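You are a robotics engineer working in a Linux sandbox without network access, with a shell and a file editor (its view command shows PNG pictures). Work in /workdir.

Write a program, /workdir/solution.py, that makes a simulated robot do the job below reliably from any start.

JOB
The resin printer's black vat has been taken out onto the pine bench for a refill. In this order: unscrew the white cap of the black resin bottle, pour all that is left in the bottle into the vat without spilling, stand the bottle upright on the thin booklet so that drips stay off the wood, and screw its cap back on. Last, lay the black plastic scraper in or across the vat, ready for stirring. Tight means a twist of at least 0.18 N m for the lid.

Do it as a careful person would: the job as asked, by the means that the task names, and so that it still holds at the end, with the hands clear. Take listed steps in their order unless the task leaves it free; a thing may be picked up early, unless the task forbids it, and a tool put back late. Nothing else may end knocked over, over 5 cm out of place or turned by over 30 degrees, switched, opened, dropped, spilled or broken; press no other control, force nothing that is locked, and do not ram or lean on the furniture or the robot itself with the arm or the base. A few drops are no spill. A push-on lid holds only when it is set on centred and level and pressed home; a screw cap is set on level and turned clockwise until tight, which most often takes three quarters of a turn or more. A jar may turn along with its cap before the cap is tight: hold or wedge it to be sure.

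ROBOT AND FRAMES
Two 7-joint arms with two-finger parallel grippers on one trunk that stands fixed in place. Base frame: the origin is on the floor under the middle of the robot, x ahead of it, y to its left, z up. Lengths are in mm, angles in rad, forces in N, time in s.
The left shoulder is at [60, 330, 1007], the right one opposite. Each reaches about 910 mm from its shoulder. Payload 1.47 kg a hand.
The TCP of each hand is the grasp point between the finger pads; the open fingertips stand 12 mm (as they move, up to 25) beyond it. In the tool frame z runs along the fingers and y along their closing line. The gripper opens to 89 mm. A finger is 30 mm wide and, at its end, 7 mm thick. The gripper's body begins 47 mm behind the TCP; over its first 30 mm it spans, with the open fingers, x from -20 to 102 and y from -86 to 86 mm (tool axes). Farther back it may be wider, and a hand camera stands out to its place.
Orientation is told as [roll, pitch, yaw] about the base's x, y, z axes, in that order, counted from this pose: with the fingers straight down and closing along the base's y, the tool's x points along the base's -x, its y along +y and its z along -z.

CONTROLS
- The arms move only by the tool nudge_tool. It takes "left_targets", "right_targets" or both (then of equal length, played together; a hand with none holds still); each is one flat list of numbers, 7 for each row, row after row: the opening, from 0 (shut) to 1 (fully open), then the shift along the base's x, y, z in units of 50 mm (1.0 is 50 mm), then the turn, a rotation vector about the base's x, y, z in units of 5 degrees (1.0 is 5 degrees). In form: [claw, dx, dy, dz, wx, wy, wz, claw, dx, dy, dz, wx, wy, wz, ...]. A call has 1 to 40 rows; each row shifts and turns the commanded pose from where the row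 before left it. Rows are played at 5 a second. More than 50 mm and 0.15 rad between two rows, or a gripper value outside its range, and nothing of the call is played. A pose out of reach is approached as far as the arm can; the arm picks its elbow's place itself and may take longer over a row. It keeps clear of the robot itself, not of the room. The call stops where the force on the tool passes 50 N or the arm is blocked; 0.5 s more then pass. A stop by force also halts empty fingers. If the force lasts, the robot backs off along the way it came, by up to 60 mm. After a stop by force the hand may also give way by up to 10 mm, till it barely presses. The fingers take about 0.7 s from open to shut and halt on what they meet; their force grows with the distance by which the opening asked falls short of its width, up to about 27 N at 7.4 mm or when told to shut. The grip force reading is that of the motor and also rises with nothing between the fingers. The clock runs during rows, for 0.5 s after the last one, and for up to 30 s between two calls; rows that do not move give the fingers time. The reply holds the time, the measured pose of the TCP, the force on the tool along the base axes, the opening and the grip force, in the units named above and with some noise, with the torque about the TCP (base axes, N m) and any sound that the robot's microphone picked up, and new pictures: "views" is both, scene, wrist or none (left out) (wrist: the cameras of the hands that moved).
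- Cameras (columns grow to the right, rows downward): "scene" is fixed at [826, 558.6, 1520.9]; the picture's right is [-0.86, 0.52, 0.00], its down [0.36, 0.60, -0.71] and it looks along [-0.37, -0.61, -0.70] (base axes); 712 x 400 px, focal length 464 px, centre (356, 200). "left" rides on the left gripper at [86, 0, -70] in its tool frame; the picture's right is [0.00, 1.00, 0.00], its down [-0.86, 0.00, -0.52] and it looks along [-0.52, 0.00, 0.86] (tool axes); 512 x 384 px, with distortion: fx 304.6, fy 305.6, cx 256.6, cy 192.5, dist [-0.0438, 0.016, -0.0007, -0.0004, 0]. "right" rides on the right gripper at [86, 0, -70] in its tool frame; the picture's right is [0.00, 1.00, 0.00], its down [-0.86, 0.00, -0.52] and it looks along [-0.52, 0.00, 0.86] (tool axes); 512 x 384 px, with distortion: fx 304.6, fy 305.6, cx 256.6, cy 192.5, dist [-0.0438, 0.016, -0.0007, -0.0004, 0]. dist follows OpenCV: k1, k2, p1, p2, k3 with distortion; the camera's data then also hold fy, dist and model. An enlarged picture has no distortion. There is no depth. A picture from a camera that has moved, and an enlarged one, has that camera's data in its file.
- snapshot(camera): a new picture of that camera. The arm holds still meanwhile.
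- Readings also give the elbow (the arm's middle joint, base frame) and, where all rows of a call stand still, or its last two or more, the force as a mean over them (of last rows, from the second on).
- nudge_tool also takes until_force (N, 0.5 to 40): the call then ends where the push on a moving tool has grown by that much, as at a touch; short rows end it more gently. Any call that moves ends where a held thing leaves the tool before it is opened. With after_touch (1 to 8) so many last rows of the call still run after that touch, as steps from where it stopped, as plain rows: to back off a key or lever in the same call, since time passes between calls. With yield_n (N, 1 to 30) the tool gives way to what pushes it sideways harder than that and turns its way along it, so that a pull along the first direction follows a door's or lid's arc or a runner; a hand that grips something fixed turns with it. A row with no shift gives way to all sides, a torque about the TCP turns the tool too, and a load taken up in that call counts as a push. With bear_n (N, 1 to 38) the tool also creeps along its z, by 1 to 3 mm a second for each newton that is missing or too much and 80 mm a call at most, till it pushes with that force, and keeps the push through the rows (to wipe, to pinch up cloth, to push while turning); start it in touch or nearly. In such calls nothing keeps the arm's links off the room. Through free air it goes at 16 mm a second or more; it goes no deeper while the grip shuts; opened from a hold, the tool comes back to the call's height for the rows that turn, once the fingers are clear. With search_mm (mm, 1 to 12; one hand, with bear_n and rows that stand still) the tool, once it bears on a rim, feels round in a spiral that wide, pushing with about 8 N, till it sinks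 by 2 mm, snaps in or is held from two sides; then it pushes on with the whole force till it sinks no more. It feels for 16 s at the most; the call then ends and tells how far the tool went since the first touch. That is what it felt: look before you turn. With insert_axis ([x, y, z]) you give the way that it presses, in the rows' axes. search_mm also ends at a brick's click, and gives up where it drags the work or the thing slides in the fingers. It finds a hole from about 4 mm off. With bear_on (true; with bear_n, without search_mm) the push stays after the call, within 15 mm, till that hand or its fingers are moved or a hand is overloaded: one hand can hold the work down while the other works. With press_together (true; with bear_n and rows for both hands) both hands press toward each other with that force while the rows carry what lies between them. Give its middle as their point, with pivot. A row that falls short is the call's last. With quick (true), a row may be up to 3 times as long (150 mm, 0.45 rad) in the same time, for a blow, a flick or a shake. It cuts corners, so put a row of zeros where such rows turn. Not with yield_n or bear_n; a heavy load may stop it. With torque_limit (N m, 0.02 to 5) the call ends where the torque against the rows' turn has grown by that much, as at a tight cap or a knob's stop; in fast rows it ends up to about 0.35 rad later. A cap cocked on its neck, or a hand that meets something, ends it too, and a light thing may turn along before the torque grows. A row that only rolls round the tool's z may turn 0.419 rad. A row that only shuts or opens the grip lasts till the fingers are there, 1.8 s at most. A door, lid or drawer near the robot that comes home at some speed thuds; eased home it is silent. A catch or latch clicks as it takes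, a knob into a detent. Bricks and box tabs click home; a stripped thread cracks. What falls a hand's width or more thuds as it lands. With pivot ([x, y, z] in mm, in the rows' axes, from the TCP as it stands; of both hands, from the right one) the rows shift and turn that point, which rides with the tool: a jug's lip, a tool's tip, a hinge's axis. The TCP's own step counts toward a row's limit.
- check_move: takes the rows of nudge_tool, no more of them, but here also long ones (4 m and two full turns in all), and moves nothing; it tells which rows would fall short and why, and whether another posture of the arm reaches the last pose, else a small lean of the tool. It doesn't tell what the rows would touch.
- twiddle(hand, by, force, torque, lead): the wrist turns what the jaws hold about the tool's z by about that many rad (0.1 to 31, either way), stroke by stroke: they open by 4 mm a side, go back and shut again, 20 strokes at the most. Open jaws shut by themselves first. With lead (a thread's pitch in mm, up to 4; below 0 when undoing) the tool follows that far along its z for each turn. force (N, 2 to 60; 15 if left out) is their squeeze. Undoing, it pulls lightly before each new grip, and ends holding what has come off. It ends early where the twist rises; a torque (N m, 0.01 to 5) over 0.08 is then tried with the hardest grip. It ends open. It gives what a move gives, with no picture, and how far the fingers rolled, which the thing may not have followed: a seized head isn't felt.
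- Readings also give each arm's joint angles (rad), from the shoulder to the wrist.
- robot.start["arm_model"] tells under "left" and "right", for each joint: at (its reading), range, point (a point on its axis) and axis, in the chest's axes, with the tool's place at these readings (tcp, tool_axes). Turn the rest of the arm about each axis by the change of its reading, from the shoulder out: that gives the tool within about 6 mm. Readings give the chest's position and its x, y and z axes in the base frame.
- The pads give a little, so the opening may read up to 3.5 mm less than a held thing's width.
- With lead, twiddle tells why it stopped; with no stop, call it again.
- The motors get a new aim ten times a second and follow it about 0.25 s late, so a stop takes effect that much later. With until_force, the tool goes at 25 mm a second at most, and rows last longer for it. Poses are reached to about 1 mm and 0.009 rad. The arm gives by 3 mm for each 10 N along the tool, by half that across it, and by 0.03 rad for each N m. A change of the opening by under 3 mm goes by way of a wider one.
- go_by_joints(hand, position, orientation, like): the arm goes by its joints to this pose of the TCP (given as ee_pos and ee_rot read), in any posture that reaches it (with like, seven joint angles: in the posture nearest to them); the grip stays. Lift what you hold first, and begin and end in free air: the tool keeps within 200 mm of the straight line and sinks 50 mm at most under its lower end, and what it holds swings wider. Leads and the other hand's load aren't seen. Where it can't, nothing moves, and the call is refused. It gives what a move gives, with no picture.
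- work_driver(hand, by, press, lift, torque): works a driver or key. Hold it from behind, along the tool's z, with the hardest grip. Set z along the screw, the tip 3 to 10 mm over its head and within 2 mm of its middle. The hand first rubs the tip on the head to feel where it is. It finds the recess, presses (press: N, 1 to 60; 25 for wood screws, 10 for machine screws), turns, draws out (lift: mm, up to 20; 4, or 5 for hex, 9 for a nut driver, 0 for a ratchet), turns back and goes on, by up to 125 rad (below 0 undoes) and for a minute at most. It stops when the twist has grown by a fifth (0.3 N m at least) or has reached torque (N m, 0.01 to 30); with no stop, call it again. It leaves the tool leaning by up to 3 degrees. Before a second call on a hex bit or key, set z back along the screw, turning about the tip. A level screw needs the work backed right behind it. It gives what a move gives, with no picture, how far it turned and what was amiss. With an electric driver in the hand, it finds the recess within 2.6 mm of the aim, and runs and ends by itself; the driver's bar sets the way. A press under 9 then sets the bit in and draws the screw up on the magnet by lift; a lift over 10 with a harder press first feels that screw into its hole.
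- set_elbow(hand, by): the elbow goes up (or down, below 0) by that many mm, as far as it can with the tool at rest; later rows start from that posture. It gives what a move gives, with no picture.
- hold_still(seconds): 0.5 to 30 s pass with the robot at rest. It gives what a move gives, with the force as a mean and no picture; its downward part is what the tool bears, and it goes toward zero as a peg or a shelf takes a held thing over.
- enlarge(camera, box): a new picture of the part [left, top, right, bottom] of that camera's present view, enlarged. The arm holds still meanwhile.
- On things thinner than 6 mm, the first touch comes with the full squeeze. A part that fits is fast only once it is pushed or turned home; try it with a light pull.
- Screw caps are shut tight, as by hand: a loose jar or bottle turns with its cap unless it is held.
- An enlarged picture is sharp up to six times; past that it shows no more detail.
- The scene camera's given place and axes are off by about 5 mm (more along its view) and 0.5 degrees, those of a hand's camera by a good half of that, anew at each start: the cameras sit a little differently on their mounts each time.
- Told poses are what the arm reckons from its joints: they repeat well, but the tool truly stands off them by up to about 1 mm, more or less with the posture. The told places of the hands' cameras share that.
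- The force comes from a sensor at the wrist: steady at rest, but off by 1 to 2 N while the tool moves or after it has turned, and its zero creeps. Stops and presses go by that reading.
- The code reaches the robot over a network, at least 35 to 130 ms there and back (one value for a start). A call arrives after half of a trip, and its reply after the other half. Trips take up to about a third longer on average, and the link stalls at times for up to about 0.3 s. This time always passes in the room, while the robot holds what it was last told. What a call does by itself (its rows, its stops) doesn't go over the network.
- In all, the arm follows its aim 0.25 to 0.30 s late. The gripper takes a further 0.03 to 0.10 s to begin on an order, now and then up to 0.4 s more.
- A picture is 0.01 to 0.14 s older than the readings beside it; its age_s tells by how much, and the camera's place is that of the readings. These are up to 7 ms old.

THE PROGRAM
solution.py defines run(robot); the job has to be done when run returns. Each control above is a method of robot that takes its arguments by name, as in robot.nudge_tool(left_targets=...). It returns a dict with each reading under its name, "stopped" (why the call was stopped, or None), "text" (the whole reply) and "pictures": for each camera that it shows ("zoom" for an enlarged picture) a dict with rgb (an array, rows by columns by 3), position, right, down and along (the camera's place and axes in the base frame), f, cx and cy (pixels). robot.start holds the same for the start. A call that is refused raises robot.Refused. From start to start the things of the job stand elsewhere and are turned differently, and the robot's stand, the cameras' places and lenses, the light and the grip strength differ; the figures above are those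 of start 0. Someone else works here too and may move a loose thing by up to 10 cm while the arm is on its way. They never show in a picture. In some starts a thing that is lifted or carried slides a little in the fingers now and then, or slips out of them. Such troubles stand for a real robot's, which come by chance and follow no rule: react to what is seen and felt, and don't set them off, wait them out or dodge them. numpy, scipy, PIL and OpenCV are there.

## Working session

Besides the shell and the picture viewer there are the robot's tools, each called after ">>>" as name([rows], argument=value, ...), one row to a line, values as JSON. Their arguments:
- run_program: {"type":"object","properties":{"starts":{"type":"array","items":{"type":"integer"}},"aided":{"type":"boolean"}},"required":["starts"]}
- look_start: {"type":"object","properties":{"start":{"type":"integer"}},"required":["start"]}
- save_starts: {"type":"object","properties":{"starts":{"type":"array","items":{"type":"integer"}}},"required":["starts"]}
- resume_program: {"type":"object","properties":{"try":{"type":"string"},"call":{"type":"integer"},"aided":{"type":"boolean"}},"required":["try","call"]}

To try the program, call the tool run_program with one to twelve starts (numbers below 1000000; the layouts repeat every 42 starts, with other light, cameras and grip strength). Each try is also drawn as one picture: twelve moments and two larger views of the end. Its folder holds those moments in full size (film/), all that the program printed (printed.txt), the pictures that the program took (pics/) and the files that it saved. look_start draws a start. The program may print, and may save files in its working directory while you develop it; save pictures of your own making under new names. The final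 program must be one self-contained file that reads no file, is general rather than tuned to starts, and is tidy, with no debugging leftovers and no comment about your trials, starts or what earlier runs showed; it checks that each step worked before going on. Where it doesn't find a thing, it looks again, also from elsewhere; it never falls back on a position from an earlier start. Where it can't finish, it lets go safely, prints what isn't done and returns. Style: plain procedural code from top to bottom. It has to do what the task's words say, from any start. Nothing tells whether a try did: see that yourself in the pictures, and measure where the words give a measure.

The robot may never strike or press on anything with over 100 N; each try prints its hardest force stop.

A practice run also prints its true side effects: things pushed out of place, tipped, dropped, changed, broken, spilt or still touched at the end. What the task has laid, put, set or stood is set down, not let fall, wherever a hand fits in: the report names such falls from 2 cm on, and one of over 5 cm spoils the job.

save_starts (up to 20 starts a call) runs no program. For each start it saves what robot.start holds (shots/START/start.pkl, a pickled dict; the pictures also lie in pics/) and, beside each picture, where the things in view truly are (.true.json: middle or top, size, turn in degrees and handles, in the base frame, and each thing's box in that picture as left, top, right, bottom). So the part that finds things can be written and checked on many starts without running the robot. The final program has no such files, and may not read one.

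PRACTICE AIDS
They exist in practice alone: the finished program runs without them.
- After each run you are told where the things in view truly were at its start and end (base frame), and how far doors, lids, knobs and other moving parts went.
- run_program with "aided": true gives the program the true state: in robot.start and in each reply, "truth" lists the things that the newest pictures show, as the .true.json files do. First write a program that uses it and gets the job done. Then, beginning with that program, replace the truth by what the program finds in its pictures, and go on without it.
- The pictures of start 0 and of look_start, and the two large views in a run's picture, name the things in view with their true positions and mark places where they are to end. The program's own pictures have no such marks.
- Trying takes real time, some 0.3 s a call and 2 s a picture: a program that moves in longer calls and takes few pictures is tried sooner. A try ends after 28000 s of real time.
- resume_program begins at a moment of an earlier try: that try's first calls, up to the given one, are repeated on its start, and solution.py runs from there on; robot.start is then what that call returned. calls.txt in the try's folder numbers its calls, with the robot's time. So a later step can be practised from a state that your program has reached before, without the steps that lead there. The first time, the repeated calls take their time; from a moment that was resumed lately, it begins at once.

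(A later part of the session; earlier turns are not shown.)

```bash
cd /workdir && cat src/a_base.py src/b_see.py
```

```text
"""Refill a resin vat: uncap the bottle, pour, stand it on the booklet, recap it, lay the scraper in the vat.

Lengths are in mm and angles in degrees unless a name says otherwise. A pose is a 4 x 4 matrix.
A thing's frame has its origin under its middle and z up; the scraper's handle lies along its +x.
"""
import itertools

import cv2
import numpy as np
from scipy.spatial.transform import Rotation

BENCH = 780.0           # height of the bench top
CAP_SEAT = 145.0        # lower edge of the tight cap, over the bottle's foot
NECK_TOP = 157.5        # rim of the neck, over the bottle's foot
CAP_WIDTH = 35.5        # opening that is read with the cap in the fingers
BOTTLE_WIDTH = 69.5     # and with the bottle's body in them
BOTTLE_HOLD = 88.0      # where the body is gripped, over the bottle's foot
HANDS = ("right", "left")
SIDE = {"left": 1, "right": -1}

STATE = {}              # the robot and its newest readings
CLAW = {}               # commanded opening of each gripper
MOUNT = {}              # correction of each hand camera's told pose
THINGS = {}             # pose of each thing as last seen or put
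HELD = {}               # for a hand that holds something: its name and its pose in the tool frame


class Trouble(Exception):
    """A step did not work."""


# ---------------------------------------------------------------- geometry

def shift(x=0.0, y=0.0, z=0.0):
    pose = np.eye(4)
    pose[:3, 3] = x, y, z
    return pose


def turn(x=0.0, y=0.0, z=0.0):
    pose = np.eye(4)
    pose[:3, :3] = cv2.Rodrigues(np.radians([x, y, z]))[0]
    return pose


def inverse(pose):
    return np.linalg.inv(pose)


def placed(pose, points):
    return np.asarray(points) @ pose[:3, :3].T + pose[:3, 3]


def difference(start, end):
    """Shift and rotation vector, in base axes, that lead from one pose to another."""
    return end[:3, 3] - start[:3, 3], Rotation.from_matrix(end[:3, :3] @ start[:3, :3].T).as_rotvec(degrees=True)


def stepped(pose, move, rotation):
    result = turn(*rotation) @ pose
    result[:3, 3] = pose[:3, 3] + move
    return result


def length(vector):
    return np.linalg.norm(vector, axis=-1)


def apart(one, other):
    """Level distance between two poses."""
    return length(one[:2, 3] - other[:2, 3])


def yaw_of(pose):
    return np.degrees(np.arctan2(pose[1, 0], pose[0, 0]))


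def wrapped(angle):
    return (angle + 180) % 360 - 180


def rings(*profile):
    """Points of a round body, given as (radius, height) pairs."""
    angles = np.radians(np.arange(0, 360, 10))
    return np.array([(r * np.cos(a), r * np.sin(a), z) for r, z in profile for a in angles])


def block(*spans, step=1000):
    """Points of a box, given by its spans along x, y and z."""
    return np.array(list(itertools.product(*[np.linspace(a, b, int(abs(b - a) / step) + 2) for a, b in spans])))


def mirrored(points):
    return np.vstack([points, np.multiply(points, [1, -1, 1])])


# ---------------------------------------------------------------- what things look like

BLADE = mirrored([(-80, 45, 0), (-80, 45, 1), (7, 13, 0), (7, 13, 5)])
HANDLE = np.vstack([block((7, 80), (-12, 12), (3, 9)), block((9, 78), (-9, 9), (0, 12))])
BODY = rings((35, 0), (35.3, 4), (35.3, 106), (33, 112), (14, 136))
NECK = rings((15, 138), (15, NECK_TOP))
COLLAR = rings((18.2, 139.7), (18.2, 141.2))
CAP = rings((18, 0), (18, 15), (17, 16))
VAT = np.vstack([rings((9.5, 0))[::3] + corner for corner in
                 np.vstack([block((-90.5, 90.5), (-58, 58), (30, 30)), block((-84.5, 84.5), (-52, 52), (0, 0))])])
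BOOKLET = block((-50, 50), (-65, 65), (2, 4))
PAD = np.vstack([block((-15, 15), (44.4, 51.4), (-30, 10.5)), block((-13, 13), (44.4, 47), (12, 12)),
                 block((-15, 15), (53, 53), (-30, -30))])

# Convex parts of each thing by colour, for fitting outlines.
SHAPES = {
    "vat": {"dark": [VAT]},
    "booklet": {"white": [BOOKLET]},
    "scraper": {"dark": [BLADE, HANDLE]},
    "bottle": {"dark": [BODY], "white": [CAP + [0, 0, CAP_SEAT]]},
    "open bottle": {"dark": [BODY, NECK], "white": [COLLAR]},
    "cap": {"white": [CAP]},
    "fingers": {"dark": [PAD, PAD * [1, -1, 1]]},
}

# Level slices of each thing, for searching: height, colour, parts, and whether other colours surround the slice.
SLICES = {
    "vat": [(24, "dark", [VAT], True)],
    "booklet": [(4, "white", [BOOKLET], True)],
    "scraper": [(5, "dark", [BLADE, HANDLE], True)],
    "bottle": [(153, "white", [rings((19, 0))], True), (108, "dark", [rings((34, 0))], False),
               (6, "plain", [rings((33, 0))], False)],
    "open bottle": [(150, "dark", [rings((12, 0))], False), (108, "dark", [rings((35, 0))], True),
                    (6, "plain", [rings((33, 0))], False)],
    "cap": [(11, "white", [rings((17, 0))], True)],
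}
YAWS = {"vat": range(0, 180, 6), "booklet": range(0, 180, 6), "scraper": range(0, 360, 6)}

CELL = 3.0
GRID = np.stack(np.meshgrid(np.arange(420, 1040, CELL), np.arange(-440, 480, CELL), [0.0]), -1)[:, :, 0]
ON_BENCH = (30, 30, 0, 0, 0, 20)    # how far a fit may move a standing thing along and about its x, y and z


# ---------------------------------------------------------------- seeing

def ramp(values, zero, one):
    return np.clip((values - zero) / (one - zero), 0, 1)


def make_view(picture, mount):
    """A camera's pose and lens, with its picture sorted into colours."""
    red, _, blue = cv2.split(cv2.GaussianBlur(picture["rgb"].astype(np.float32), (0, 0), 0.6))
    plain = ramp((red - blue) / (red + 20), 0.2, 0.1)
    wood = red[(plain < 0.1) & (red > 60)]
    level = float(np.percentile(wood, 60)) if wood.size > 3000 else 140.0
    plain = np.maximum(plain, ramp(red / level, 0.45, 0.3))
    pose = shift(*picture["position"])
    pose[:3, :3] = np.column_stack([picture["right"], picture["down"], picture["along"]])
    return {"pose": pose @ mount, "lens": picture, "plain": plain, "clear": np.ones_like(red),
            "wood": (1 - plain) * ramp(red / level, 0.5, 0.7),
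            "dark": plain * ramp(red / level, 0.85, 0.65), "white": plain * ramp(blue / level, 0.65, 0.9),
            "tone": {"dark": -red / level, "white": blue / level}}


def project(view, points):
    lens = view["lens"]
    local = placed(inverse(view["pose"]), points)
    x, y = np.moveaxis(local[..., :2] / np.maximum(local[..., 2:], 5), -1, 0)
    k1, k2, p1, p2, k3 = lens["dist"]
    r = np.minimum(x * x + y * y, 1.5)
    gain = 1 + k1 * r + k2 * r ** 2 + k3 * r ** 3 + 2 * (p1 * y + p2 * x)
    return np.stack([lens["cx"] + lens["f"] * (x * gain + p2 * r),
                     lens["cy"] + lens["fy"] * (y * gain + p1 * r)], -1).astype(np.float32)


def sample(image, pixels):
    return cv2.remap(image, pixels.astype(np.float32), None, cv2.INTER_LINEAR)


def covered(view, parts, margin=5):
    """The view with the places blanked out where these convex parts appear."""
    clear = view["clear"].copy()
    for part in parts:
        part = part[placed(inverse(view["pose"]), part)[:, 2] > 20]
        if len(part):
            hull = cv2.convexHull(project(view, part).astype(np.int32))
            cv2.fillConvexPoly(clear, hull, 0)
            cv2.polylines(clear, [hull], True, 0, 2 * margin)
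    return dict(view, clear=clear)


def outline(view, parts):
    """Points along the joint silhouette of convex parts, and the outward direction of each in the picture."""
    corners = [part[cv2.convexHull(project(view, part), returnPoints=False)[:, 0]] for part in parts]
    points, normals = [], []
    for hull in corners:
        loop = np.vstack([hull, hull[:1]])
        edges = np.diff(project(view, loop), axis=0)
        run = np.r_[0, np.cumsum(length(edges))]
        marks = (np.arange(70) + 0.5) * run[-1] / 70
        spots = np.column_stack([np.interp(marks, run, column) for column in loop.T])
        along = edges[np.searchsorted(run, marks) - 1]
        others = [project(view, other) for other in corners if other is not hull]
        outer = [all(cv2.pointPolygonTest(other, pixel.tolist(), True) < -1 for other in others)
                 for pixel in project(view, spots)]
        points.append(spots[outer])
        normals.append((along[:, ::-1] * [1, -1] / length(along)[:, None])[outer])
    return np.vstack(points), np.vstack(normals)


def find_edges(view, colour, pixels, normals, reach):
    """For each outline point: how far out the colour ends, how plain that edge is, and whether it can be seen."""
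    steps = np.arange(-reach - 1.5, reach + 1.6, 0.5)
    lines = pixels[:, None] + steps[None, :, None] * normals[:, None]
    tone = sample(view["tone"][colour], lines)
    drop = (tone[:, :-6] - tone[:, 6:]) * (0.3 + 0.7 * sample(view["plain"], lines - 2 * normals[:, None])[:, :-6])
    clear = sample(view["clear"], lines) > 0.99
    drop = np.maximum(drop, 0) * clear[:, :-6] * clear[:, 6:]
    steps = steps[3:-3]
    best = np.argmax(np.sqrt(drop) * (1 - 0.3 * (steps / reach) ** 2), axis=1)
    height = drop[np.arange(len(best)), best]
    peak = np.maximum(drop - 0.6 * height[:, None], 0) * (abs(steps - steps[best, None]) <= 2)
    return peak @ steps / (peak.sum(1) + 1e-9), ramp(height, 0.05, 0.15), clear[:, 2 * reach:2 * reach + 7].all(1)


def fit(views, name, pose, freedom=ON_BENCH, reaches=(10, 6, 4, 3, 3)):
    """Move a thing's outline onto its edges. Gives the pose, the share of the outline in view and the share that fits."""
    moves = [shift(*row[:3]) @ turn(*row[3:]) for row in 0.1 * np.eye(6)]
    freedom, gone = np.array(freedom, float), np.zeros(6)
    for reach in reaches:
        rows = []
        for view, (colour, parts) in itertools.product(views, SHAPES[name].items()):
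            points, normals = outline(view, [placed(pose, part) for part in parts])
            pixels, local = project(view, points), placed(inverse(pose), points)
            slopes = [10 * np.sum((project(view, placed(pose @ move, local)) - pixels) * normals, 1) for move in moves]
            rows.append(np.column_stack([*slopes, *find_edges(view, colour, pixels, normals, reach)]))
        rows = np.vstack(rows)
        slopes, (miss, strength, seen) = rows[:, :6] * freedom, rows[:, 6:].T
        step = np.zeros(6)
        for scale in (reach, reach / 2, reach / 3, reach / 4):
            weighted = slopes.T * (0.3 * seen * strength / (1 + ((miss - slopes @ step) / scale) ** 2) ** 2)
            step = np.linalg.solve(weighted @ slopes + np.eye(6), weighted @ miss - gone)
        gone += step
        pose = pose @ shift(*(step * freedom)[:3]) @ turn(*(step * freedom)[3:])
    fits = seen * (strength > 0.5) * (abs(miss - slopes @ step) < 1.5)
    return pose, seen.mean() * len(views), fits.sum() / max(seen.sum(), 1)


def from_above(views, colour, height):
    """Sums over the views, on a level grid: of a colour where it can be seen, and of where it can be seen."""
    maps = [(view, project(view, GRID + [0, 0, height])) for view in views]
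    return (sum(sample(view[colour] * view["clear"], pixels) for view, pixels in maps),
            sum(sample(view["clear"], pixels) for view, pixels in maps))


def search(views, name, height, allowed):
    """The few poses, standing at this height on the allowed cells, where the colours best match a thing."""
    maps = [from_above(views, colour, height + z) for z, colour, _, _ in SLICES[name]]
    yaws, scores = YAWS.get(name, [0]), []
    for yaw in yaws:
        score = allowed.astype(np.float32)
        for (_, _, parts, ringed), (colour, seen) in zip(SLICES[name], maps):
            half = int(length(np.vstack(parts)[:, :2]).max() / CELL) + 7
            inside = np.zeros((2 * half + 1, 2 * half + 1), np.float32)
            for part in parts:
                cells = np.rint(placed(turn(z=yaw), part)[:, :2] / CELL + half).astype(np.int32)
                cv2.fillConvexPoly(inside, cv2.convexHull(cells), 1)
            away = cv2.distanceTransform((1 - inside).astype(np.uint8), cv2.DIST_L2, 3)
            ring = ((away > 1) & (away < 6)).astype(np.float32)
            for mask, wanted in [(inside, colour), (ring, seen - colour)][:1 + ringed]:
                hits, total = (cv2.filter2D(image, -1, mask / mask.sum(), borderType=cv2.BORDER_CONSTANT)
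                               for image in (wanted, seen))
                score *= hits / (total + 0.1)
        scores.append(score)
    best, turns, poses = np.max(scores, 0), np.argmax(scores, 0), []
    while len(poses) < 3 and best.max() > 0.1:
        cell = np.unravel_index(np.argmax(best), best.shape)
        poses.append((best[cell], shift(*GRID[cell][:2], height) @ turn(z=yaws[turns[cell]])))
        best[length(GRID - GRID[cell]) < 30] = 0
    return poses


def find_bench_corner(views):
    """The bench's near right corner: where the wood begins along x and along y."""
    wood, seen = from_above(views, "wood", BENCH)
    corner = []
    for axis, strip, span in ((0, (-200, 300), (450, 650)), (1, (620, 880), (-370, -170))):
        places = GRID[..., axis].mean(axis)
        inside = (GRID[..., 1 - axis] > strip[0]) & (GRID[..., 1 - axis] < strip[1])
        share = (wood * inside).sum(axis) / ((seen * inside).sum(axis) + 1)
        rise = np.convolve(share, np.repeat([1, 0, -1], [5, 1, 5]) / 5, "same") * (places > span[0]) * (places < span[1])
        if rise.max() < 0.15:
            raise Trouble("the edge of the bench was not found")
        corner.append(places[np.argmax(rise)])
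    return shift(*corner, BENCH)
```

```bash
cd /workdir && cat src/c_arm.py src/d_look.py
```

```text
# ---------------------------------------------------------------- the arms and the room they need

# Boxes (spans along x, y, z and a rounding radius) that stand for each thing. The bench's frame is at its near right
# corner; its boxes are the machines at the back with their dial and door handle, the cards, the clear box and the
# next table.
BULK = {
    "bench": [((388, 800), (170, 950), (0, 620), 0), ((378, 400), (400, 444), (40, 90), 0),
              ((365, 400), (172, 196), (230, 370), 0), ((100, 275), (585, 705), (0, 29), 0),
              ((120, 370), (755, 940), (0, 200), 0), ((-50, 800), (-900, -170), (-700, 100), 0)],
    "vat": [((-100, -92), (-67, 67), (0, 30), 0), ((92, 100), (-67, 67), (0, 30), 0),
            ((-100, 100), (-67, -60), (0, 30), 0), ((-100, 100), (60, 67), (0, 30), 0),
            ((-100, 100), (-67, 67), (-20, -10), 0)],
    "booklet": [((-50, 50), (-65, 65), (0, 4), 0)],
    "scraper": [((-80, -40), (-45, 45), (0, 4), 0), ((-40, 7), (-30, 30), (0, 6), 0), ((7, 80), (-12, 12), (0, 12), 0)],
    "bottle": [((0, 0), (0, 0), (0, 125), 36), ((0, 0), (0, 0), (0, 164), 19)],
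    "cap": [((0, 0), (0, 0), (0, 16), 18)],
}
SURFACE = {"bottle": rings((36, 0), (36, 30), (36, 110), (18, 160))[::3], "cap": CAP[::3],
           "scraper": mirrored([(x, w, 0) for x, w in zip(range(-80, 81, 20), (45, 38, 30, 23, 15, 12, 12, 12, 12))])}
GRIPPER_BODY = np.vstack([block((-26, 26), (-52, 52), (-90, -47), step=30), block((-58, -35), (-22, 22), (-120, -84)),
                          block((-38, 38), (-52, 52), (-150, -110), step=45), block((72, 107), (-15, 15), (-102, -68))])
GRIPPER_BALLS = np.array([(0, 0, -80, 48), (0, 55, -65, 32), (0, -55, -65, 32), (0, 42, -5, 24), (0, -42, -5, 24),
                          (88, 0, -85, 28), (50, 0, -100, 30), (-42, 0, -100, 28), (0, 0, -125, 50),
                          (0, 0, -165, 42), (0, 0, -205, 42), (0, 0, -245, 42)], float)
CAMERA = shift(86, 0, -70) @ turn(y=-31.13) @ turn(z=90)
JOINT_STIFFNESS = np.array([700, 700, 700, 900, 700, 900, 500]) * 1000.0    # N mm per rad
STRETCH = 642.0         # farthest that the wrist is asked to go from the shoulder


def tool(hand):
    pose = shift(*STATE[hand + "_ee_pos"])
    pose[:3, :3] = Rotation.from_euler("xyz", STATE[hand + "_ee_rot"]).as_matrix()
    return pose @ turn(y=180)


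def joints(hand):
    return np.array(STATE[hand + "_joint angles"], float)


def width(hand):
    return STATE[hand + "_gripper_width"]


def shoulder(hand):
    return np.add(STATE["arm_model"][hand]["point"][0], STATE["chest position"])


def pointing(heading, tilt):
    """Tool orientation: leaning from straight down toward a heading, with the camera on the far or upper side."""
    return turn(z=heading) @ turn(y=-tilt) @ turn(x=180)


def heading_of(pose):
    return np.degrees(np.arctan2(pose[0, 1], -pose[1, 1]))


def bearing(hand, pose):
    x, y, _ = pose[:3, 3] - shoulder(hand)
    return np.degrees(np.arctan2(y, x))


def stretch(hand, pose):
    """Distance from shoulder to wrist that a tool pose needs."""
    x, y, z = placed(inverse(pose), shoulder(hand))
    return np.hypot(z + 247, np.hypot(x, y) - 76)


def fingertip(gap):
    """How far the fingertips stand beyond the TCP at an opening."""
    return np.interp(gap, [0, 36, 60, 75, 89], [25, 23.5, 20, 16.5, 12])


def finger_parts(gap):
    side = [block((-15, 15), (0, 8), (-42, 0), step=25), block((-10, 10), (5, 16), (-55, -18)),
            block((-10, 10), (15, 48), (-90, -62))]
    return [(part + [0, gap / 2, fingertip(gap)]) * [1, sign, 1] for part in side for sign in (1, -1)]


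def chain(hand, angles):
    """Tool pose, joint points and joint axes at these joint angles."""
    model = STATE["arm_model"][hand]
    rotation, offset, points, axes = np.eye(3), np.array(STATE["chest position"], float), [], []
    for point, axis, change in zip(np.array(model["point"]), np.array(model["axis"]), angles - model["at"]):
        points.append(rotation @ point + offset)
        axes.append(rotation @ axis)
        rotation = rotation @ cv2.Rodrigues(axis * change)[0]
        offset = points[-1] - rotation @ point
    pose = shift(*(rotation @ model["tcp"] + offset))
    pose[:3, :3] = rotation @ np.transpose(model["tool_axes"])
    return pose, np.array(points), np.array(axes)


def jacobian(pose, points, axes):
    return np.vstack([np.cross(axes, pose[:3, 3] - points).T, axes.T])


def solve(hand, goal, angles, rounds=25):
    """Joint angles for a tool pose, found from a first guess, and whether they reach it."""
    low, high = np.transpose(STATE["arm_model"][hand]["range"])
    scale = np.repeat([1 / 300, 1], 3)
    for _ in range(rounds):
        links = chain(hand, angles)
        move, rotation = difference(links[0], goal)
        error = np.r_[move, np.radians(rotation)] * scale
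        if length(error) < 0.003:
            return angles, True
        slopes = jacobian(*links) * scale[:, None]
        step = slopes.T @ np.linalg.solve(slopes @ slopes.T + 0.002 * np.eye(6), error)
        angles = np.clip(angles + step * min(1, 0.4 / abs(step).max()), low + 0.1, high - 0.1)
    return angles, False


def arm_balls(hand, angles):
    """Balls (x, y, z, radius) that enclose forearm, wrist and gripper, in that order."""
    pose, points, axes = chain(hand, angles)
    forearm = axes[4] * np.sign(axes[4] @ (points[4] - points[3]))
    arm = [(*(points[5] - back * forearm - aside * axes[5]), radius) for back, aside, radius in
           ((345, 0, 52), (290, 0, 50), (235, 0, 50), (180, 0, 50), (120, 25, 48), (60, 45, 45), (0, 45, 50), (0, 0, 52))]
    return np.vstack([arm, np.column_stack([placed(pose, GRIPPER_BALLS[:, :3]), GRIPPER_BALLS[:, 3]])[::-1]])


def distance_to(things, points, level=False):
    """Distance from each point to the nearest of these things; if level, as seen from above."""
    nearest = np.full(len(points), 999.0)
    for name, pose in things.items():
        local = placed(inverse(pose), points)
        for *spans, radius in BULK[name]:
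            low, high = np.transpose(spans)
            out = np.maximum(np.maximum(low - local, local - high), 0)
            nearest = np.minimum(nearest, np.hypot(np.maximum(length(out[:, :2]) - radius, 0), out[:, 2] * (not level)))
    return nearest


def without(things, *names):
    return {name: pose for name, pose in things.items() if name not in names}


def other(hand):
    return "left" if hand == "right" else "right"


def gripper_room(pose, gap, things):
    return distance_to(things, placed(pose, np.vstack([GRIPPER_BODY, *finger_parts(gap)]))).min()


def arm_room(hand, angles, things):
    """Free space round forearm and wrist, less a margin for the elbow's own choice."""
    balls = arm_balls(hand, angles)[:11]
    return (np.minimum(distance_to(things, balls[:, :3]), balls[:, 2] - BENCH) - balls[:, 3]).min() - 10


def room_between_arms(hand, angles):
    mine, theirs = arm_balls(hand, angles), arm_balls(other(hand), joints(other(hand)))
    return (length(mine[:, None, :3] - theirs[:, :3]) - mine[:, None, 3] - theirs[:, 3]).min()


def posture(hand, pose, gap, things, margin=5):
    """Joint angles with which a hand reaches a pose from above without touching these things, or None."""
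    toward = bearing(hand, pose)
    aside = wrapped(heading_of(pose) - toward)
    if abs(aside) > 125 or stretch(hand, pose) > STRETCH + 5 - margin or gripper_room(pose, gap, things) < margin:
        return None
    guess = np.array([-SIDE[hand] * np.radians(toward), 0.6, 0, 1.5, 0, 0.9, SIDE[hand] * np.radians(aside)])
    angles, reached = solve(hand, pose, guess)
    return angles if reached and arm_room(hand, angles, things) > margin else None


def on_bench(pose, margin):
    x, y, _ = pose[:3, 3] - THINGS["bench"][:3, 3]
    return min(x, y) >= margin


# ---------------------------------------------------------------- moving

def call(control, **arguments):
    reply = getattr(STATE["robot"], control)(**arguments)
    STATE.update(reply)
    return reply


def holding(hand, name):
    return hand in HELD and HELD[hand]["name"] == name


def follow_held():
    """Move the record of held things along with the hands, and notice when one is gone."""
    for hand, held in list(HELD.items()):
        if abs(width(hand) - held["width"]) > 6:
            del HELD[hand]
            raise Trouble(f"the {held['name']} slipped out of the {hand} hand")
        THINGS[held["name"]] = tool(hand) @ held["pose"]


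def play(hand, poses, start=None, **options):
    """Take the tool through poses, one row each. A tool under load needs its commanded pose as the start."""
    rows = []
    for before, after in zip([tool(hand) if start is None else start, *poses], poses):
        move, rotation = difference(before, after)
        rows.append([CLAW[hand], *(move / 50), *(rotation / 5)])
    stopped = None
    while rows and not stopped:
        stopped = call("nudge_tool", **{hand + "_targets": np.ravel(rows[:40]).tolist()}, **options)["stopped"]
        rows = rows[40:]
        follow_held()
    return stopped


def line(start, end, stride=25, swing=6):
    """Poses from one to another, at most stride mm and swing degrees apart."""
    move, rotation = difference(start, end)
    count = int(max(length(move) / stride, length(rotation) / swing)) + 1
    return [stepped(start, move * k / count, rotation * k / count) for k in range(1, count + 1)]


def route(corners, stride=25, swing=6):
    return [pose for start, end in zip(corners, corners[1:]) for pose in line(start, end, stride, swing)]


def glide(hand, *corners, stride=25):
    """Move through free air along straight lines, and make sure of the arrival."""
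    stopped = play(hand, route([tool(hand), *corners], stride) + [corners[-1]] * 2)
    move, rotation = difference(tool(hand), corners[-1])
    if stopped or length(move) > 8 or length(rotation) > 4:
        raise Trouble(f"the {hand} hand did not arrive ({stopped or 'out of reach'})")


def feel(hand, goal, force=3.0, stride=2):
    """Move slowly toward a pose and end at a touch. Tells whether there was one."""
    return bool(play(hand, line(tool(hand), goal, stride), until_force=force))


def claw(hand, gap):
    CLAW[hand] = min(gap / 89, 1.0)
    play(hand, [tool(hand)] * 3)


def raised(hand, pose, height, back=0):
    """A pose lifted to a height and drawn toward the shoulder, by at least as much as its reach needs."""
    inward = turn(z=bearing(hand, pose))[:3, 0] * -1
    pose = shift(*(inward * back + [0, 0, height - pose[2, 3]])) @ pose
    for _ in range(40):
        if stretch(hand, pose) > STRETCH + 1:
            pose = shift(*(inward * 3)) @ pose
    return pose


def room_along(hand, poses):
    """Free space round arm, gripper and load at each pose of a way."""
    things = without(THINGS, HELD[hand]["name"]) if hand in HELD else THINGS
    angles, rooms = joints(hand), []
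    for pose in poses:
        angles = solve(hand, pose, angles, 4)[0]
        room = [gripper_room(pose, 89 * CLAW[hand], things), arm_room(hand, angles, things) + 5,
                room_between_arms(hand, angles)]
        if hand in HELD:
            room.append(distance_to(things, placed(pose @ HELD[hand]["pose"], SURFACE[HELD[hand]["name"]])).min())
        rooms.append(min(room))
    return np.array(rooms)


def travel(hand, goal):
    """Go to a pose by the lowest way that is clear of everything."""
    start, ways = tool(hand), []
    level = max(start[2, 3], goal[2, 3])
    for lift, back in [(None, 0), *itertools.product((0, 15, 35, 70, 120, 180), (0, 70))]:
        over = [] if lift is None else [raised(hand, pose, level + lift, back) for pose in (start, goal)]
        rooms = room_along(hand, [start] + route([start, *over, goal], 20, 10))
        ways.append((rooms.min(), over))
        if rooms.min() >= min(14, rooms[0] - 1, rooms[-1] - 1) and rooms[1:].min() > 0:
            break
    room, over = max(ways[::-1], key=lambda way: way[0])
    if room <= 0 < rooms[0]:
        raise Trouble(f"no clear way for the {hand} hand")
    glide(hand, *over, goal, stride=15 if hand in HELD else 30)


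def change_posture(hand, pose, wrist_up):
    """High over the bench, go by the joints into the posture for side grips (wrist up) or for grips from above."""
    like = [-SIDE[hand] * np.radians(bearing(hand, pose)), 0, 0, 1.8, *((2.6, 0.9, -2.7) if wrist_up else (0, 0.7, 0))]
    orientation = Rotation.from_matrix((pose @ turn(y=180))[:3, :3]).as_euler("xyz")
    call("go_by_joints", hand=hand, position=pose[:3, 3].tolist(), orientation=orientation.tolist(),
         like=[float(angle) for angle in like])


def wrist_is_up(hand):
    return abs(joints(hand)[6]) > 1.6 and tool(hand)[2, 2] > -0.35


def vantage(hand, number=0):
    """Poses from which a hand's camera overlooks the bench. A hand rests at the first."""
    x, y, z, heading, tilt = ((560, 230, 1160, 15, 49), (620, 110, 1160, 58, 55),
                              (580, 40, 1160, 15, 45), (700, 250, 1120, 25, 38))[number]
    return shift(x, y * SIDE[hand], z) @ pointing(-heading * SIDE[hand], tilt)


def side_ready():
    return shift(560, -220, 1130) @ pointing(28, 80)


def go_home(hand):
    """Bring an empty hand to its resting pose, in its usual posture."""
    if wrist_is_up(hand):
        travel(hand, side_ready())
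    elif length(difference(tool(hand), vantage(hand))[0]) > 10:
        travel(hand, vantage(hand))
    else:
        return
    change_posture(hand, vantage(hand), False)


# ---------------------------------------------------------------- looking for things

# The least match of colours, and the least share of a fitting outline, at which a thing counts as found.
CONVINCING = {"bottle": (0.12, 0.4), "vat": (0.35, 0.42), "booklet": (0.35, 0.48), "scraper": (0.3, 0.45),
              "cap": (0.45, 0.5)}
# Things whose colours may be taken for part of another.
CONFUSING = {"bottle": [], "vat": ["bottle"], "booklet": ["bottle"], "scraper": ["bottle", "vat"],
             "cap": ["bottle", "booklet"]}
# How far a fit may move a held thing, and the slides along its z from which that fit is begun.
IN_HAND = {"bottle": ((6, 6, 10, 3, 3, 0), (0, -8, -16, 8, -24, 16, -32)), "cap": ((3, 3, 1, 0, 0, 0), (0, -4, -8)),
           "scraper": ((8, 3, 1, 0, 3, 3), (0,))}


def looks_of(name):
    return "open bottle" if name == "bottle" and "cap" in THINGS else name


def parts_of(names):
    return [placed(THINGS[name], part) for name in names if name in THINGS
            for parts in SHAPES[looks_of(name)].values() for part in parts]


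def look(hand):
    """A new view from a hand's camera, with its own fingers and the other arm blanked out."""
    view = make_view(call("snapshot", camera=hand)["pictures"][hand], MOUNT[hand])
    disc = rings((1.1, 0))[::3] @ view["pose"][:3, :3].T
    balls = [ball[:3] + ball[3] * disc for ball in arm_balls(other(hand), joints(other(hand)))]
    fingers = [placed(tool(hand), part) for part in finger_parts(width(hand))]
    return covered(covered(view, balls + [np.vstack(fingers[2::2]), np.vstack(fingers[3::2])]), fingers[:2], 2)


def calibrate(hand, pictures):
    """Find how a camera sits on its mount from where the open fingers appear in a few of its pictures."""
    view = make_view(dict(pictures[-1], rgb=np.max([picture["rgb"] for picture in pictures], 0)), np.eye(4))
    told = tool(hand)
    found, _, fitting = fit([view], "fingers", told, (3, 3, 4, 0.3, 0.3, 0.3), (22, 14, 8, 4, 3))
    MOUNT[hand] = inverse(view["pose"]) @ told @ inverse(found) @ view["pose"]
    return fitting > 0.5


def ground(pose):
    """Height of what a thing at this place stands on."""
    under = {name: THINGS[name] for name in ("booklet", "vat") if name in THINGS}
    return BENCH + 4 * (distance_to(under, pose[None, :3, 3], level=True)[0] == 0)


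def locate(name, views, within=150):
    """Find a standing thing in these views, near where it was if that is known. Tells whether it was found."""
    hiding = CONFUSING[name] + [held["name"] for held in HELD.values()]
    views = [covered(view, parts_of(hiding), 3) for view in views]
    x, y, _ = np.moveaxis(GRID - THINGS["bench"][:3, 3], -1, 0)
    allowed = (x > 0) & (x < 400) & (y > 0) & (y < 760)
    allowed &= distance_to({"bench": THINGS["bench"]}, GRID.reshape(-1, 3), level=True).reshape(x.shape) > 10
    if name in THINGS:
        allowed &= length(GRID[..., :2] - THINGS[name][:2, 3]) < within
    found = [(0, None, 0, 0)]
    for score, pose in search(views, looks_of(name), BENCH, allowed):
        if name == "bottle":
            pose[2, 3] = ground(pose)
        found.append((score, *fit(views, looks_of(name), pose)))
    score, pose, seen, fitting = max(found, key=lambda item: item[0] * item[3])
    if seen < 0.45 or score < CONVINCING[name][0] or fitting < CONVINCING[name][1]:
        return False
    THINGS[name] = pose
    return True


def find(*names):
    """Locate things with both cameras as they stand, then from other places with an empty hand."""
    views = [look(hand) for hand in HANDS]
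    missing = [name for name in names if not locate(name, views, 1000)]
    for number, hand in itertools.product(range(4), HANDS[::-1]):
        if missing and hand not in HELD:
            for idle in HANDS:
                if idle not in HELD:
                    go_home(idle)
            travel(hand, vantage(hand, number))
            views = [look(hand) for hand in HANDS]
            missing = [name for name in missing if not locate(name, views, 1000)]
    if missing:
        raise Trouble(f"the {missing[0]} was not found")


def turned_by(name, before):
    """How far a thing has turned, as far as its shape shows that."""
    period = {"scraper": 360, "vat": 180, "booklet": 180}.get(name)
    return (yaw_of(THINGS[name]) - yaw_of(before) + period / 2) % period - period / 2 if period else 0


def has_moved(name, before, tolerance):
    return apart(THINGS[name], before) > tolerance or abs(turned_by(name, before)) > tolerance


def still_there(name, views, tolerance):
    """Whether a thing's outline lies where it is thought to be; if so, its pose is refined."""
    before = THINGS[name]
    views = [covered(view, parts_of([held["name"] for held in HELD.values()]), 3) for view in views]
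    THINGS[name], seen, fitting = fit(views, looks_of(name), before, reaches=(16, 10, 6, 4, 3))
    if seen > 0.15 and fitting > 0.8 * CONVINCING[name][1] and not has_moved(name, before, tolerance):
        return True
    THINGS[name] = before
    return False


def watch(name, *hands):
    """Make sure that a thing has stayed put, else find it anew. Tells whether it had stayed."""
    before = THINGS[name]
    if not still_there(name, [look(hand) for hand in hands], 9):
        find(name)
    if has_moved(name, before, 9):
        return False
    THINGS[name] = before
    return True


def is_capped(hand):
    """Whether a hand's camera, from close by, shows white on the bottle's mouth."""
    view = look(hand)
    return sample(view["white"], project(view, placed(THINGS["bottle"], rings((7, 156))))[None]).mean() > 0.4


def look_at_load(hand):
    """Measure how a held thing sits in the fingers, where it may have slid."""
    held, view = HELD[hand], look(hand)
    name, best = held["name"], 0.3
    freedom, slides = IN_HAND[name]
    for slide in slides:
        pose, seen, fitting = fit([view], looks_of(name), THINGS[name] @ shift(z=slide), freedom,
                                  (24, 14, 8, 4, 3) if name == "bottle" else (10, 6, 4, 3))
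        if seen > 0.3 and fitting > best:
            best, held["pose"] = fitting, inverse(tool(hand)) @ pose
        if best > 0.5:
            break
    follow_held()


def survey():
    """Raise both hands over the bench, calibrate their cameras and find everything."""
    for hand in HANDS:
        change_posture(hand, vantage(hand), False)
        claw(hand, 89)
    views = []
    for hand in HANDS:
        pictures = [STATE["robot"].start["pictures"][hand]]
        for number in (2, 0, 3, 0):
            glide(hand, vantage(hand, number), stride=35)
            pictures.append(call("snapshot", camera=hand)["pictures"][hand])
            if number == 0 and calibrate(hand, pictures):
                break
        else:
            raise Trouble(f"the {hand} camera does not show its fingers")
        fingers = [placed(inverse(CAMERA), part) for part in finger_parts(89)]
        for picture in pictures[1:]:
            view = make_view(picture, MOUNT[hand])
            views.append(covered(view, [placed(view["pose"] @ inverse(MOUNT[hand]), part) for part in fingers]))
    THINGS["bench"] = find_bench_corner(views)
    missing = [name for name in ("bottle", "vat", "booklet", "scraper") if not locate(name, views)]
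    if missing:
        find(*missing)
```

```bash
cd /workdir; cat dev/hook.py; cat build.sh
```

```text
# ======== dev hook
import pickle, traceback, time as _time, zlib
np.set_printoptions(suppress=True, precision=1, linewidth=220)
_LOG = open('log.txt', 'w'); _N = {'calls': 0, 'pic': 0, 'depth': 0}; _TRUE = {}
_NAMES = {'bottle': 'resin bottle', 'vat': 'resin vat', 'booklet': 'booklet', 'scraper': 'plastic scraper', 'cap': 'lid'}
def _log(*a): _LOG.write(' ' * _N['depth'] + ' '.join(str(x) for x in a) + '\n'); _LOG.flush()
def _fmt(x):
    if isinstance(x, np.ndarray) and x.shape == (4, 4): return f"<{x[0,3]:.0f},{x[1,3]:.0f},{x[2,3]:.0f} h{heading_of(x) if x[2,2]<.5 else yaw_of(x):.0f} t{np.degrees(np.arccos(min(1,abs(x[2,2])))):.0f}>"
    if isinstance(x, (tuple, list)) and len(x) < 7 and not any(isinstance(y, dict) for y in x): return '(' + ','.join(_fmt(y) for y in x) + ')'
    if isinstance(x, np.ndarray) and x.size < 4: return str(x)
    if isinstance(x, (float, np.floating)): return f'{x:.2f}'
    return str(x) if isinstance(x, (str, int, bool, np.bool_, type(None))) else '_'
def _err(n):
    t = _TRUE.get(_NAMES.get(n))
    if n not in THINGS: return ''
    if not t: return f'{n} {_fmt(THINGS[n])}'
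    c = placed(THINGS[n], [0, 0, {'bottle': 79, 'vat': 15, 'booklet': 2, 'scraper': 6, 'cap': 8}[n]])
    return f"{n} {_fmt(THINGS[n])} ERR {c - t['centre']}" + (f" {(yaw_of(THINGS[n]) - t['yaw'] + 90) % 180 - 90:.1f}" if n in YAWS else '') + f" truetilt {t['tilt']}"
_call = call
def call(control, **k):
    r = _call(control, **k); _N['calls'] += 1
    if control == 'snapshot':
        for t in r.get('truth') or []:
            o = _TRUE.get(t['name']); _TRUE[t['name']] = t
            if o and t['name'] in _NAMES.values() and length(np.subtract(o['centre'], t['centre'])[:2]) > 9 and t['name'] not in [_NAMES[h['name']] for h in HELD.values()] + ['lid'] * ('cap' not in THINGS): _log('## MOVED', t['name'], o['centre'], t['centre'], t['tilt'])
        p = dict(r['pictures'][k['camera']]); p['rgb'] = cv2.imencode('.png', p['rgb'])[1]
        pickle.dump(dict(pic=p, hand=k['camera'], STATE={a: b for a, b in STATE.items() if a not in ('robot', 'pictures')}, THINGS=THINGS, HELD=HELD, MOUNT=MOUNT, CLAW=CLAW, true=_TRUE), open(f"c{_N['calls']:03d}.pkl", 'wb'))
        _log(f"[{_N['calls']}] snap {k['camera']}")
    else:
        h = k.get('hand') or ('left' if 'left_targets' in k else 'right')
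        _log(f"[{_N['calls']}] t{r['time']:.0f} {control[:4]} {h[0]} {_fmt(tool(h))} F{r.get(h + '_mean force') or r[h + '_wrist_force']} T{r[h + '_torque']} w{width(h)} q{joints(h)}", (r['stopped'] or '')[:90], r.get('heard') or '')
    return r
def _wrap(name):
    f = globals()[name]
    def g(*a, **k):
        quiet = name in ('is_capped', 'watch', 'bearing_point', 'fit', 'search', 'screwing_plan', 'scraper_plan', 'work_place', 'calibrate', 'find_bench_corner', 'load')
        if not quiet: _log('>', name, *[_fmt(x) for x in a])
        _N['depth'] += 1; t = _time.process_time()
        try: r = f(*a, **k)
        except Exception as e:
            if not getattr(e, 'told', 0): _log('!!', name, repr(e)); e.told = 1
            raise
        finally: _N['depth'] -= 1
        if name in ('locate', 'still_there'): _log('<', r, _err(a[0]))
        elif name == 'look_at_load': _log('<', _err(HELD[a[0]]['name']), HELD[a[0]]['pose'][:3, 3])
        elif name == 'calibrate': _log('<', name, r, MOUNT[a[0]][:3, 3])
        elif r is not None: _log('<', name, _fmt(r), f'{_time.process_time() - t:.0f}s' if _time.process_time() - t > 2 else '')
        return r
    g.__name__ = name; globals()[name] = g
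for _n in 'fit search locate still_there look_at_load calibrate find_bench_corner find travel take set_down load screwing_plan scraper_plan work_place screw_stroke recover is_capped watch put_away check_result bearing_point make_scraper_handy unscrew_cap park_cap pour stand_on_booklet seat_cap tighten_cap scraper_into_vat'.split():
    if _n in globals(): _wrap(_n)
_run = run
def run(robot):
    _TRUE.update({t['name']: t for t in robot.start.get('truth') or []})
    try: _run(robot)
    except Exception: _log(traceback.format_exc()); print(traceback.format_exc()[-600:])
    print('calls', _N['calls'], 'time', STATE['time'])
#!/bin/sh
# ./build.sh [extra dev files]  -> solution.py
cd /workdir; cat src/*.py "$@" > solution.py; python3 -m py_compile solution.py && wc -l solution.py
```

```bash
cd /workdir && grep -n "park_cap" runs/020_start10/log.txt | head -2; n=$(grep -n "park_cap" runs/020_start10/log.txt | head -1 | cut -d: -f1); sed -n "$((n-3)),$((n+45))p" runs/020_start10/log.txt | cut -c1-170; ls runs/020_start10 runs/020_start10/film | head -60
```

```text
196:> park_cap
209:> park_cap
 [83] t147 nudg l <701,172,964 h92 t0> F[-0.1, 0.1, -0.1] T[-0.02, -0.01, 0.0] w35.5 q[ 0.1  0.7  0.2  1.  -0.1  1.4  1.9]  
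 [84] t148 nudg l <700,173,978 h92 t0> F[0.0, 0.1, -0.1] T[-0.02, -0.01, 0.0] w35.5 q[ 0.1  0.7  0.2  1.  -0.1  1.5  1.9]  
 [85] t149 nudg l <700,173,978 h92 t0> F[-0.09, 0.11, -0.09] T[-0.02, -0.01, 0.0] w35.5 q[ 0.1  0.7  0.2  1.  -0.1  1.5  1.9]  
> park_cap
 [86] t152 nudg l <681,273,999 h92 t0> F[-0.08, 0.08, -0.15] T[0.02, 0.0, 0.0] w35.5 q[-0.1  0.6  0.2  1.2 -0.1  1.4  1.8]  
 [87] t154 nudg r <699,171,887 h52 t80> F[-0.04, -0.04, -1.29] T[0.03, -0.02, 0.0] w71.0 q[ 0.5  0.9  0.2  1.3  2.5  0.5 -2.8]  
 > look_at_load right
  [88] snap right
  < fit (<699,171,798 h31 t1>,0.74,0.65) 
 < bottle <699,171,798 h31 t1> ERR [-0.   0.2 -1.4] truetilt 0 [-87.8  -0.5  15.6]
 > travel right <690,-91,914 h47 t81>
  [89] t159 nudg r <690,-91,914 h47 t81> F[-0.13, -0.39, -1.21] T[-0.06, 0.05, 0.01] w28.9 q[ 0.1  0.5  0.1  2.   2.3  0.9 -2.7]  
  !! travel Trouble('the bottle slipped out of the right hand')
> recover
 [90] t161 nudg r <691,-91,914 h47 t81> F[0.02, -0.3, -0.27] T[0.02, -0.02, 0.03] w88.4 q[ 0.1  0.5  0.1  2.   2.3  0.9 -2.7]  
 [91] t163 nudg r <624,-163,933 h47 t81> F[-0.03, -0.18, -0.14] T[0.04, -0.04, 0.05] w88.4 q[ 0.   0.2  0.   2.3  2.2  1.  -2.7]  
> park_cap
 > travel left <653,270,820 h50 t0>
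  [92] t167 nudg l <653,269,820 h50 t0> F[0.05, 0.03, -0.1] T[-0.01, 0.01, 0.0] w35.5 q[-0.2  0.6  0.3  1.7 -0.2  0.9  1.1]  
 > look_at_load left
  ## MOVED resin bottle [700.0, 172.0, 878.0] [781.0, -123.0, 818.0] 88
  ## MOVED resin vat [670.0, 0.0, 795.0] [670.0, -20.0, 795.0] 0
  [93] snap left
  < fit (<653,268,796 h50 t0>,0.61,0.84) 
 < cap <653,268,796 h50 t0> ERR [-0.2 -1.1 -1.3] truetilt 0 [-1.1  0.9 24.8]
 > set_down left <653,270,806 h50 t0>
  [94] t168 nudg l <654,270,821 h50 t0> F[-0.02, 0.06, 0.02] T[-0.02, -0.02, 0.01] w35.5 q[-0.2  0.6  0.3  1.7 -0.2  0.9  1.1]  
  [95] t171 nudg l <654,270,805 h50 t0> F[-0.1, -0.1, 0.3] T[0.01, 0.0, 0.0] w35.5 q[-0.2  0.6  0.3  1.7 -0.3  0.9  1.1] stopped in row 11 (left hand): the force on the t
  [96] t172 nudg l <654,270,805 h50 t0> F[0.07, -0.1, 0.13] T[0.03, 0.02, 0.0] w53.6 q[-0.2  0.6  0.3  1.7 -0.3  0.9  1.1]  
  [97] t175 nudg l <653,270,869 h50 t0> F[-0.22, 0.04, 0.11] T[0.0, -0.02, 0.0] w53.6 q[-0.2  0.5  0.4  1.6 -0.2  1.   1.1]  
 > travel left <560,230,1160 h-15 t49>
  [98] t179 nudg l <560,231,1161 h-15 t49> F[-0.04, -0.02, 0.4] T[0.0, 0.01, -0.01] w53.6 q[-0.  -0.4  0.2  2.3  0.3  0.4 -0.3]  
 [99] t180 go_b l <559,230,1160 h-15 t49> F[-0.1, -0.2, 0.0] T[0.02, 0.0, 0.02] w53.6 q[-0.1 -0.5  0.3  2.3  0.4  0.4 -0.4]  
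 > find cap
  [100] snap right
  [101] snap left
  > locate cap _ 1000
   < search ((0.78,<654,271,780 h0 t0>),(0.32,<879,-98,780 h0 t0>),(0.31,<819,-170,780 h0 t0>)) 
   < fit (<655,271,780 h-0 t0>,2.00,0.99) 
   < fit (<886,-97,780 h0 t0>,2.00,0.15) 
   < fit (<827,-198,780 h0 t0>,0.70,0.33) 
  < True cap <655,271,780 h-0 t0> ERR [0.9 2.2 0. ] truetilt 0
> pour
 > take bottle _
  [102] t181 nudg r <624,-162,933 h47 t81> F[0.16, -0.18, -0.31] T[0.04, -0.04, 0.0] w88.8 q[ 0.   0.2  0.   2.3  2.2  1.  -2.7]  
  > travel right <635,89,907 h52 t80>
   [103] t184 nudg r <634,89,906 h52 t80> F[0.14, 0.31, -0.38] T[0.02, -0.02, -0.01] w88.4 q[ 0.4  0.6  0.2  1.9  2.6  0.7 -2.9]  
  [104] snap right
  > locate bottle _
runs/020_start10:
c006.pkl
c008.pkl
c010.pkl
c012.pkl
c015.pkl
c017.pkl
c019.pkl
c021.pkl
c023.pkl
c025.pkl
c030.pkl
c035.pkl
c037.pkl
c039.pkl
c041.pkl
c043.pkl
c045.pkl
c055.pkl
c057.pkl
c059.pkl
c061.pkl
c062.pkl
c063.pkl
c088.pkl
c093.pkl
c100.pkl
c101.pkl
c104.pkl
c105.pkl
c106.pkl
c110.pkl
c111.pkl
c113.pkl
c114.pkl
c116.pkl
c117.pkl
c121.pkl
c122.pkl
c126.pkl
c127.pkl
c131.pkl
c132.pkl
c136.pkl
c137.pkl
c141.pkl
c142.pkl
c148.pkl
c149.pkl
c150.pkl
c154.pkl
c155.pkl
c157.pkl
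c158.pkl
c160.pkl
c161.pkl
c165.pkl
c166.pkl
c170.pkl
c171.pkl
```

```bash
cd /workdir && grep -n "scraper" runs/020_start11/log.txt | grep -v "^.*> " | cut -c1-150 | head -30; n=$(grep -n "MOVED plastic" runs/020_start11/log.txt | head -1 | cut -d: -f1); sed -n "$((n-30)),$((n+10))p" runs/020_start11/log.txt | cut -c1-150
```

```text
565:  ## MOVED plastic scraper [868.0, -148.0, 786.0] [914.0, -191.0, 786.0] 0
580:  !! take Trouble('the scraper is out of reach')
609:   !! take Trouble('the scraper is out of reach')
633:   !! take Trouble('the scraper is out of reach')
657:   !! take Trouble('the scraper is out of reach')
681:   !! take Trouble('the scraper is out of reach')
  [232] snap left
  > locate bottle _ 1000
   < search ((0.27,<633,-206,780 h0 t0>)) 
   < fit (<632,-206,784 h3 t0>,1.19,0.81) 
  < True bottle <632,-206,784 h3 t0> ERR [-0.5 -0.7  0. ] truetilt 0
  > locate vat _ 1000
   < search ((0.79,<618,49,780 h90 t0>),(0.54,<618,19,780 h90 t0>),(0.53,<618,79,780 h90 t0>)) 
   < fit (<618,52,780 h90 t0>,1.87,0.57) 
   < fit (<619,26,780 h91 t0>,1.70,0.34) 
   < fit (<618,52,780 h90 t0>,1.87,0.59) 
  < True vat <618,52,780 h90 t0> ERR [-1.6  2.5  0. ] 0.2 truetilt 0
  > locate scraper _ 1000
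   < search ((0.75,<864,-146,780 h162 t0>),(0.49,<942,-122,780 h48 t0>),(0.49,<918,-209,780 h-78 t0>)) 
   < fit (<869,-147,780 h160 t0>,2.00,0.97) 
   < fit (<943,-126,780 h51 t0>,2.00,0.35) 
   < fit (<913,-212,780 h-91 t0>,2.00,0.35) 
  < True scraper <869,-147,780 h160 t0> ERR [0.7 0.5 0. ] 0.1 truetilt 0
 > make_scraper_handy
 > take scraper _
  [233] t421 nudg r <560,-230,1160 h15 t49> F[-0.22, 0.11, -0.07] T[-0.01, -0.01, -0.02] w69.9 q[-0.1 -0.4  0.3  2.3  0.4  0.5 -0.4]  
  > travel right <820,-130,880 h-20 t30>
   [234] t425 nudg r <820,-131,880 h-20 t30> F[0.27, 0.04, 0.06] T[-0.01, -0.07, 0.01] w69.9 q[ 0.1  1.   0.4  1.  -0.9  0.9  1.1]  
  [235] snap right
  > locate scraper _
   < search ((0.70,<867,-149,780 h162 t0>),(0.47,<936,-203,780 h-60 t0>),(0.47,<948,-131,780 h42 t0>)) 
   < fit (<869,-149,780 h160 t0>,1.00,0.95) 
   < fit (<934,-204,780 h-60 t0>,0.68,0.29) 
   < fit (<944,-127,780 h51 t0>,1.00,0.35) 
  < True scraper <869,-149,780 h160 t0> ERR [ 0.6 -0.5  0. ] 0.1 truetilt 0
  [236] t427 nudg r <824,-133,851 h-20 t30> F[-0.08, -0.19, 0.32] T[0.06, 0.0, 0.03] w42.0 q[ 0.1  1.1  0.4  0.9 -0.9  0.9  1.1]  
  ## MOVED plastic scraper [868.0, -148.0, 786.0] [914.0, -191.0, 786.0] 0
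  [237] snap right
  > still_there scraper _ 5
   < fit (<869,-154,780 h160 t0>,1.00,0.10) 
  < False scraper <869,-149,780 h160 t0> ERR [-45.4  42.5   0. ] 0.1 truetilt 0
  [238] t429 nudg r <824,-132,850 h-20 t30> F[-0.18, -0.39, 0.35] T[0.02, 0.0, 0.01] w69.9 q[ 0.1  1.1  0.4  0.9 -0.9  0.9  1.1]  
  > travel right <820,-131,880 h-20 t30>
   [239] t430 nudg r <820,-131,880 h-20 t30> F[-0.04, -0.39, 0.15] T[0.04, -0.01, 0.02] w69.9 q[ 0.1  1.   0.4  0.9 -0.8  0.9  1.1]  
  [240] snap right
  > locate scraper _
   < search ((0.68,<918,-194,780 h162 t0>),(0.50,<891,-179,780 h168 t0>),(0.47,<948,-197,780 h168 t0>)) 
```

```bash
cd /workdir && ls runs/020_start10/film runs/020_start10/pics | head -40; ls runs/020_start10 | grep -v pkl; sed -n 85,95p runs/020_start10/calls.txt | cut -c1-250
```

```text
runs/020_start10/film:
00_0s.png
01_29s.png
02_56s.png
03_72s.png
04_97s.png
05_124s.png
06_161s.png
07_203s.png
08_257s.png
09_304s.png
10_377s.png
11_445s.png

runs/020_start10/pics:
000_left.json
000_left.png
000_right.json
000_right.png
000_scene.json
000_scene.png
007_right.json
007_right.png
010_right.json
010_right.png
012_left.json
012_left.png
014_left.json
014_left.png
018_right.json
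018_right.png
021_right.json
021_right.png
023_right.json
023_right.png
025_right.json
025_right.png
028_right.json
028_right.png
030_right.json
calls.txt
film
film.png
log.txt
pics
printed.txt
solution.py
85 149.4 s nudge_tool
86 151.8 s nudge_tool
87 153.5 s nudge_tool
88 153.5 s snapshot
89 158.9 s nudge_tool
90 160.7 s nudge_tool
91 163.3 s nudge_tool
92 167.0 s nudge_tool
93 167.1 s snapshot
94 168.3 s nudge_tool
95 171.1 s nudge_tool
```

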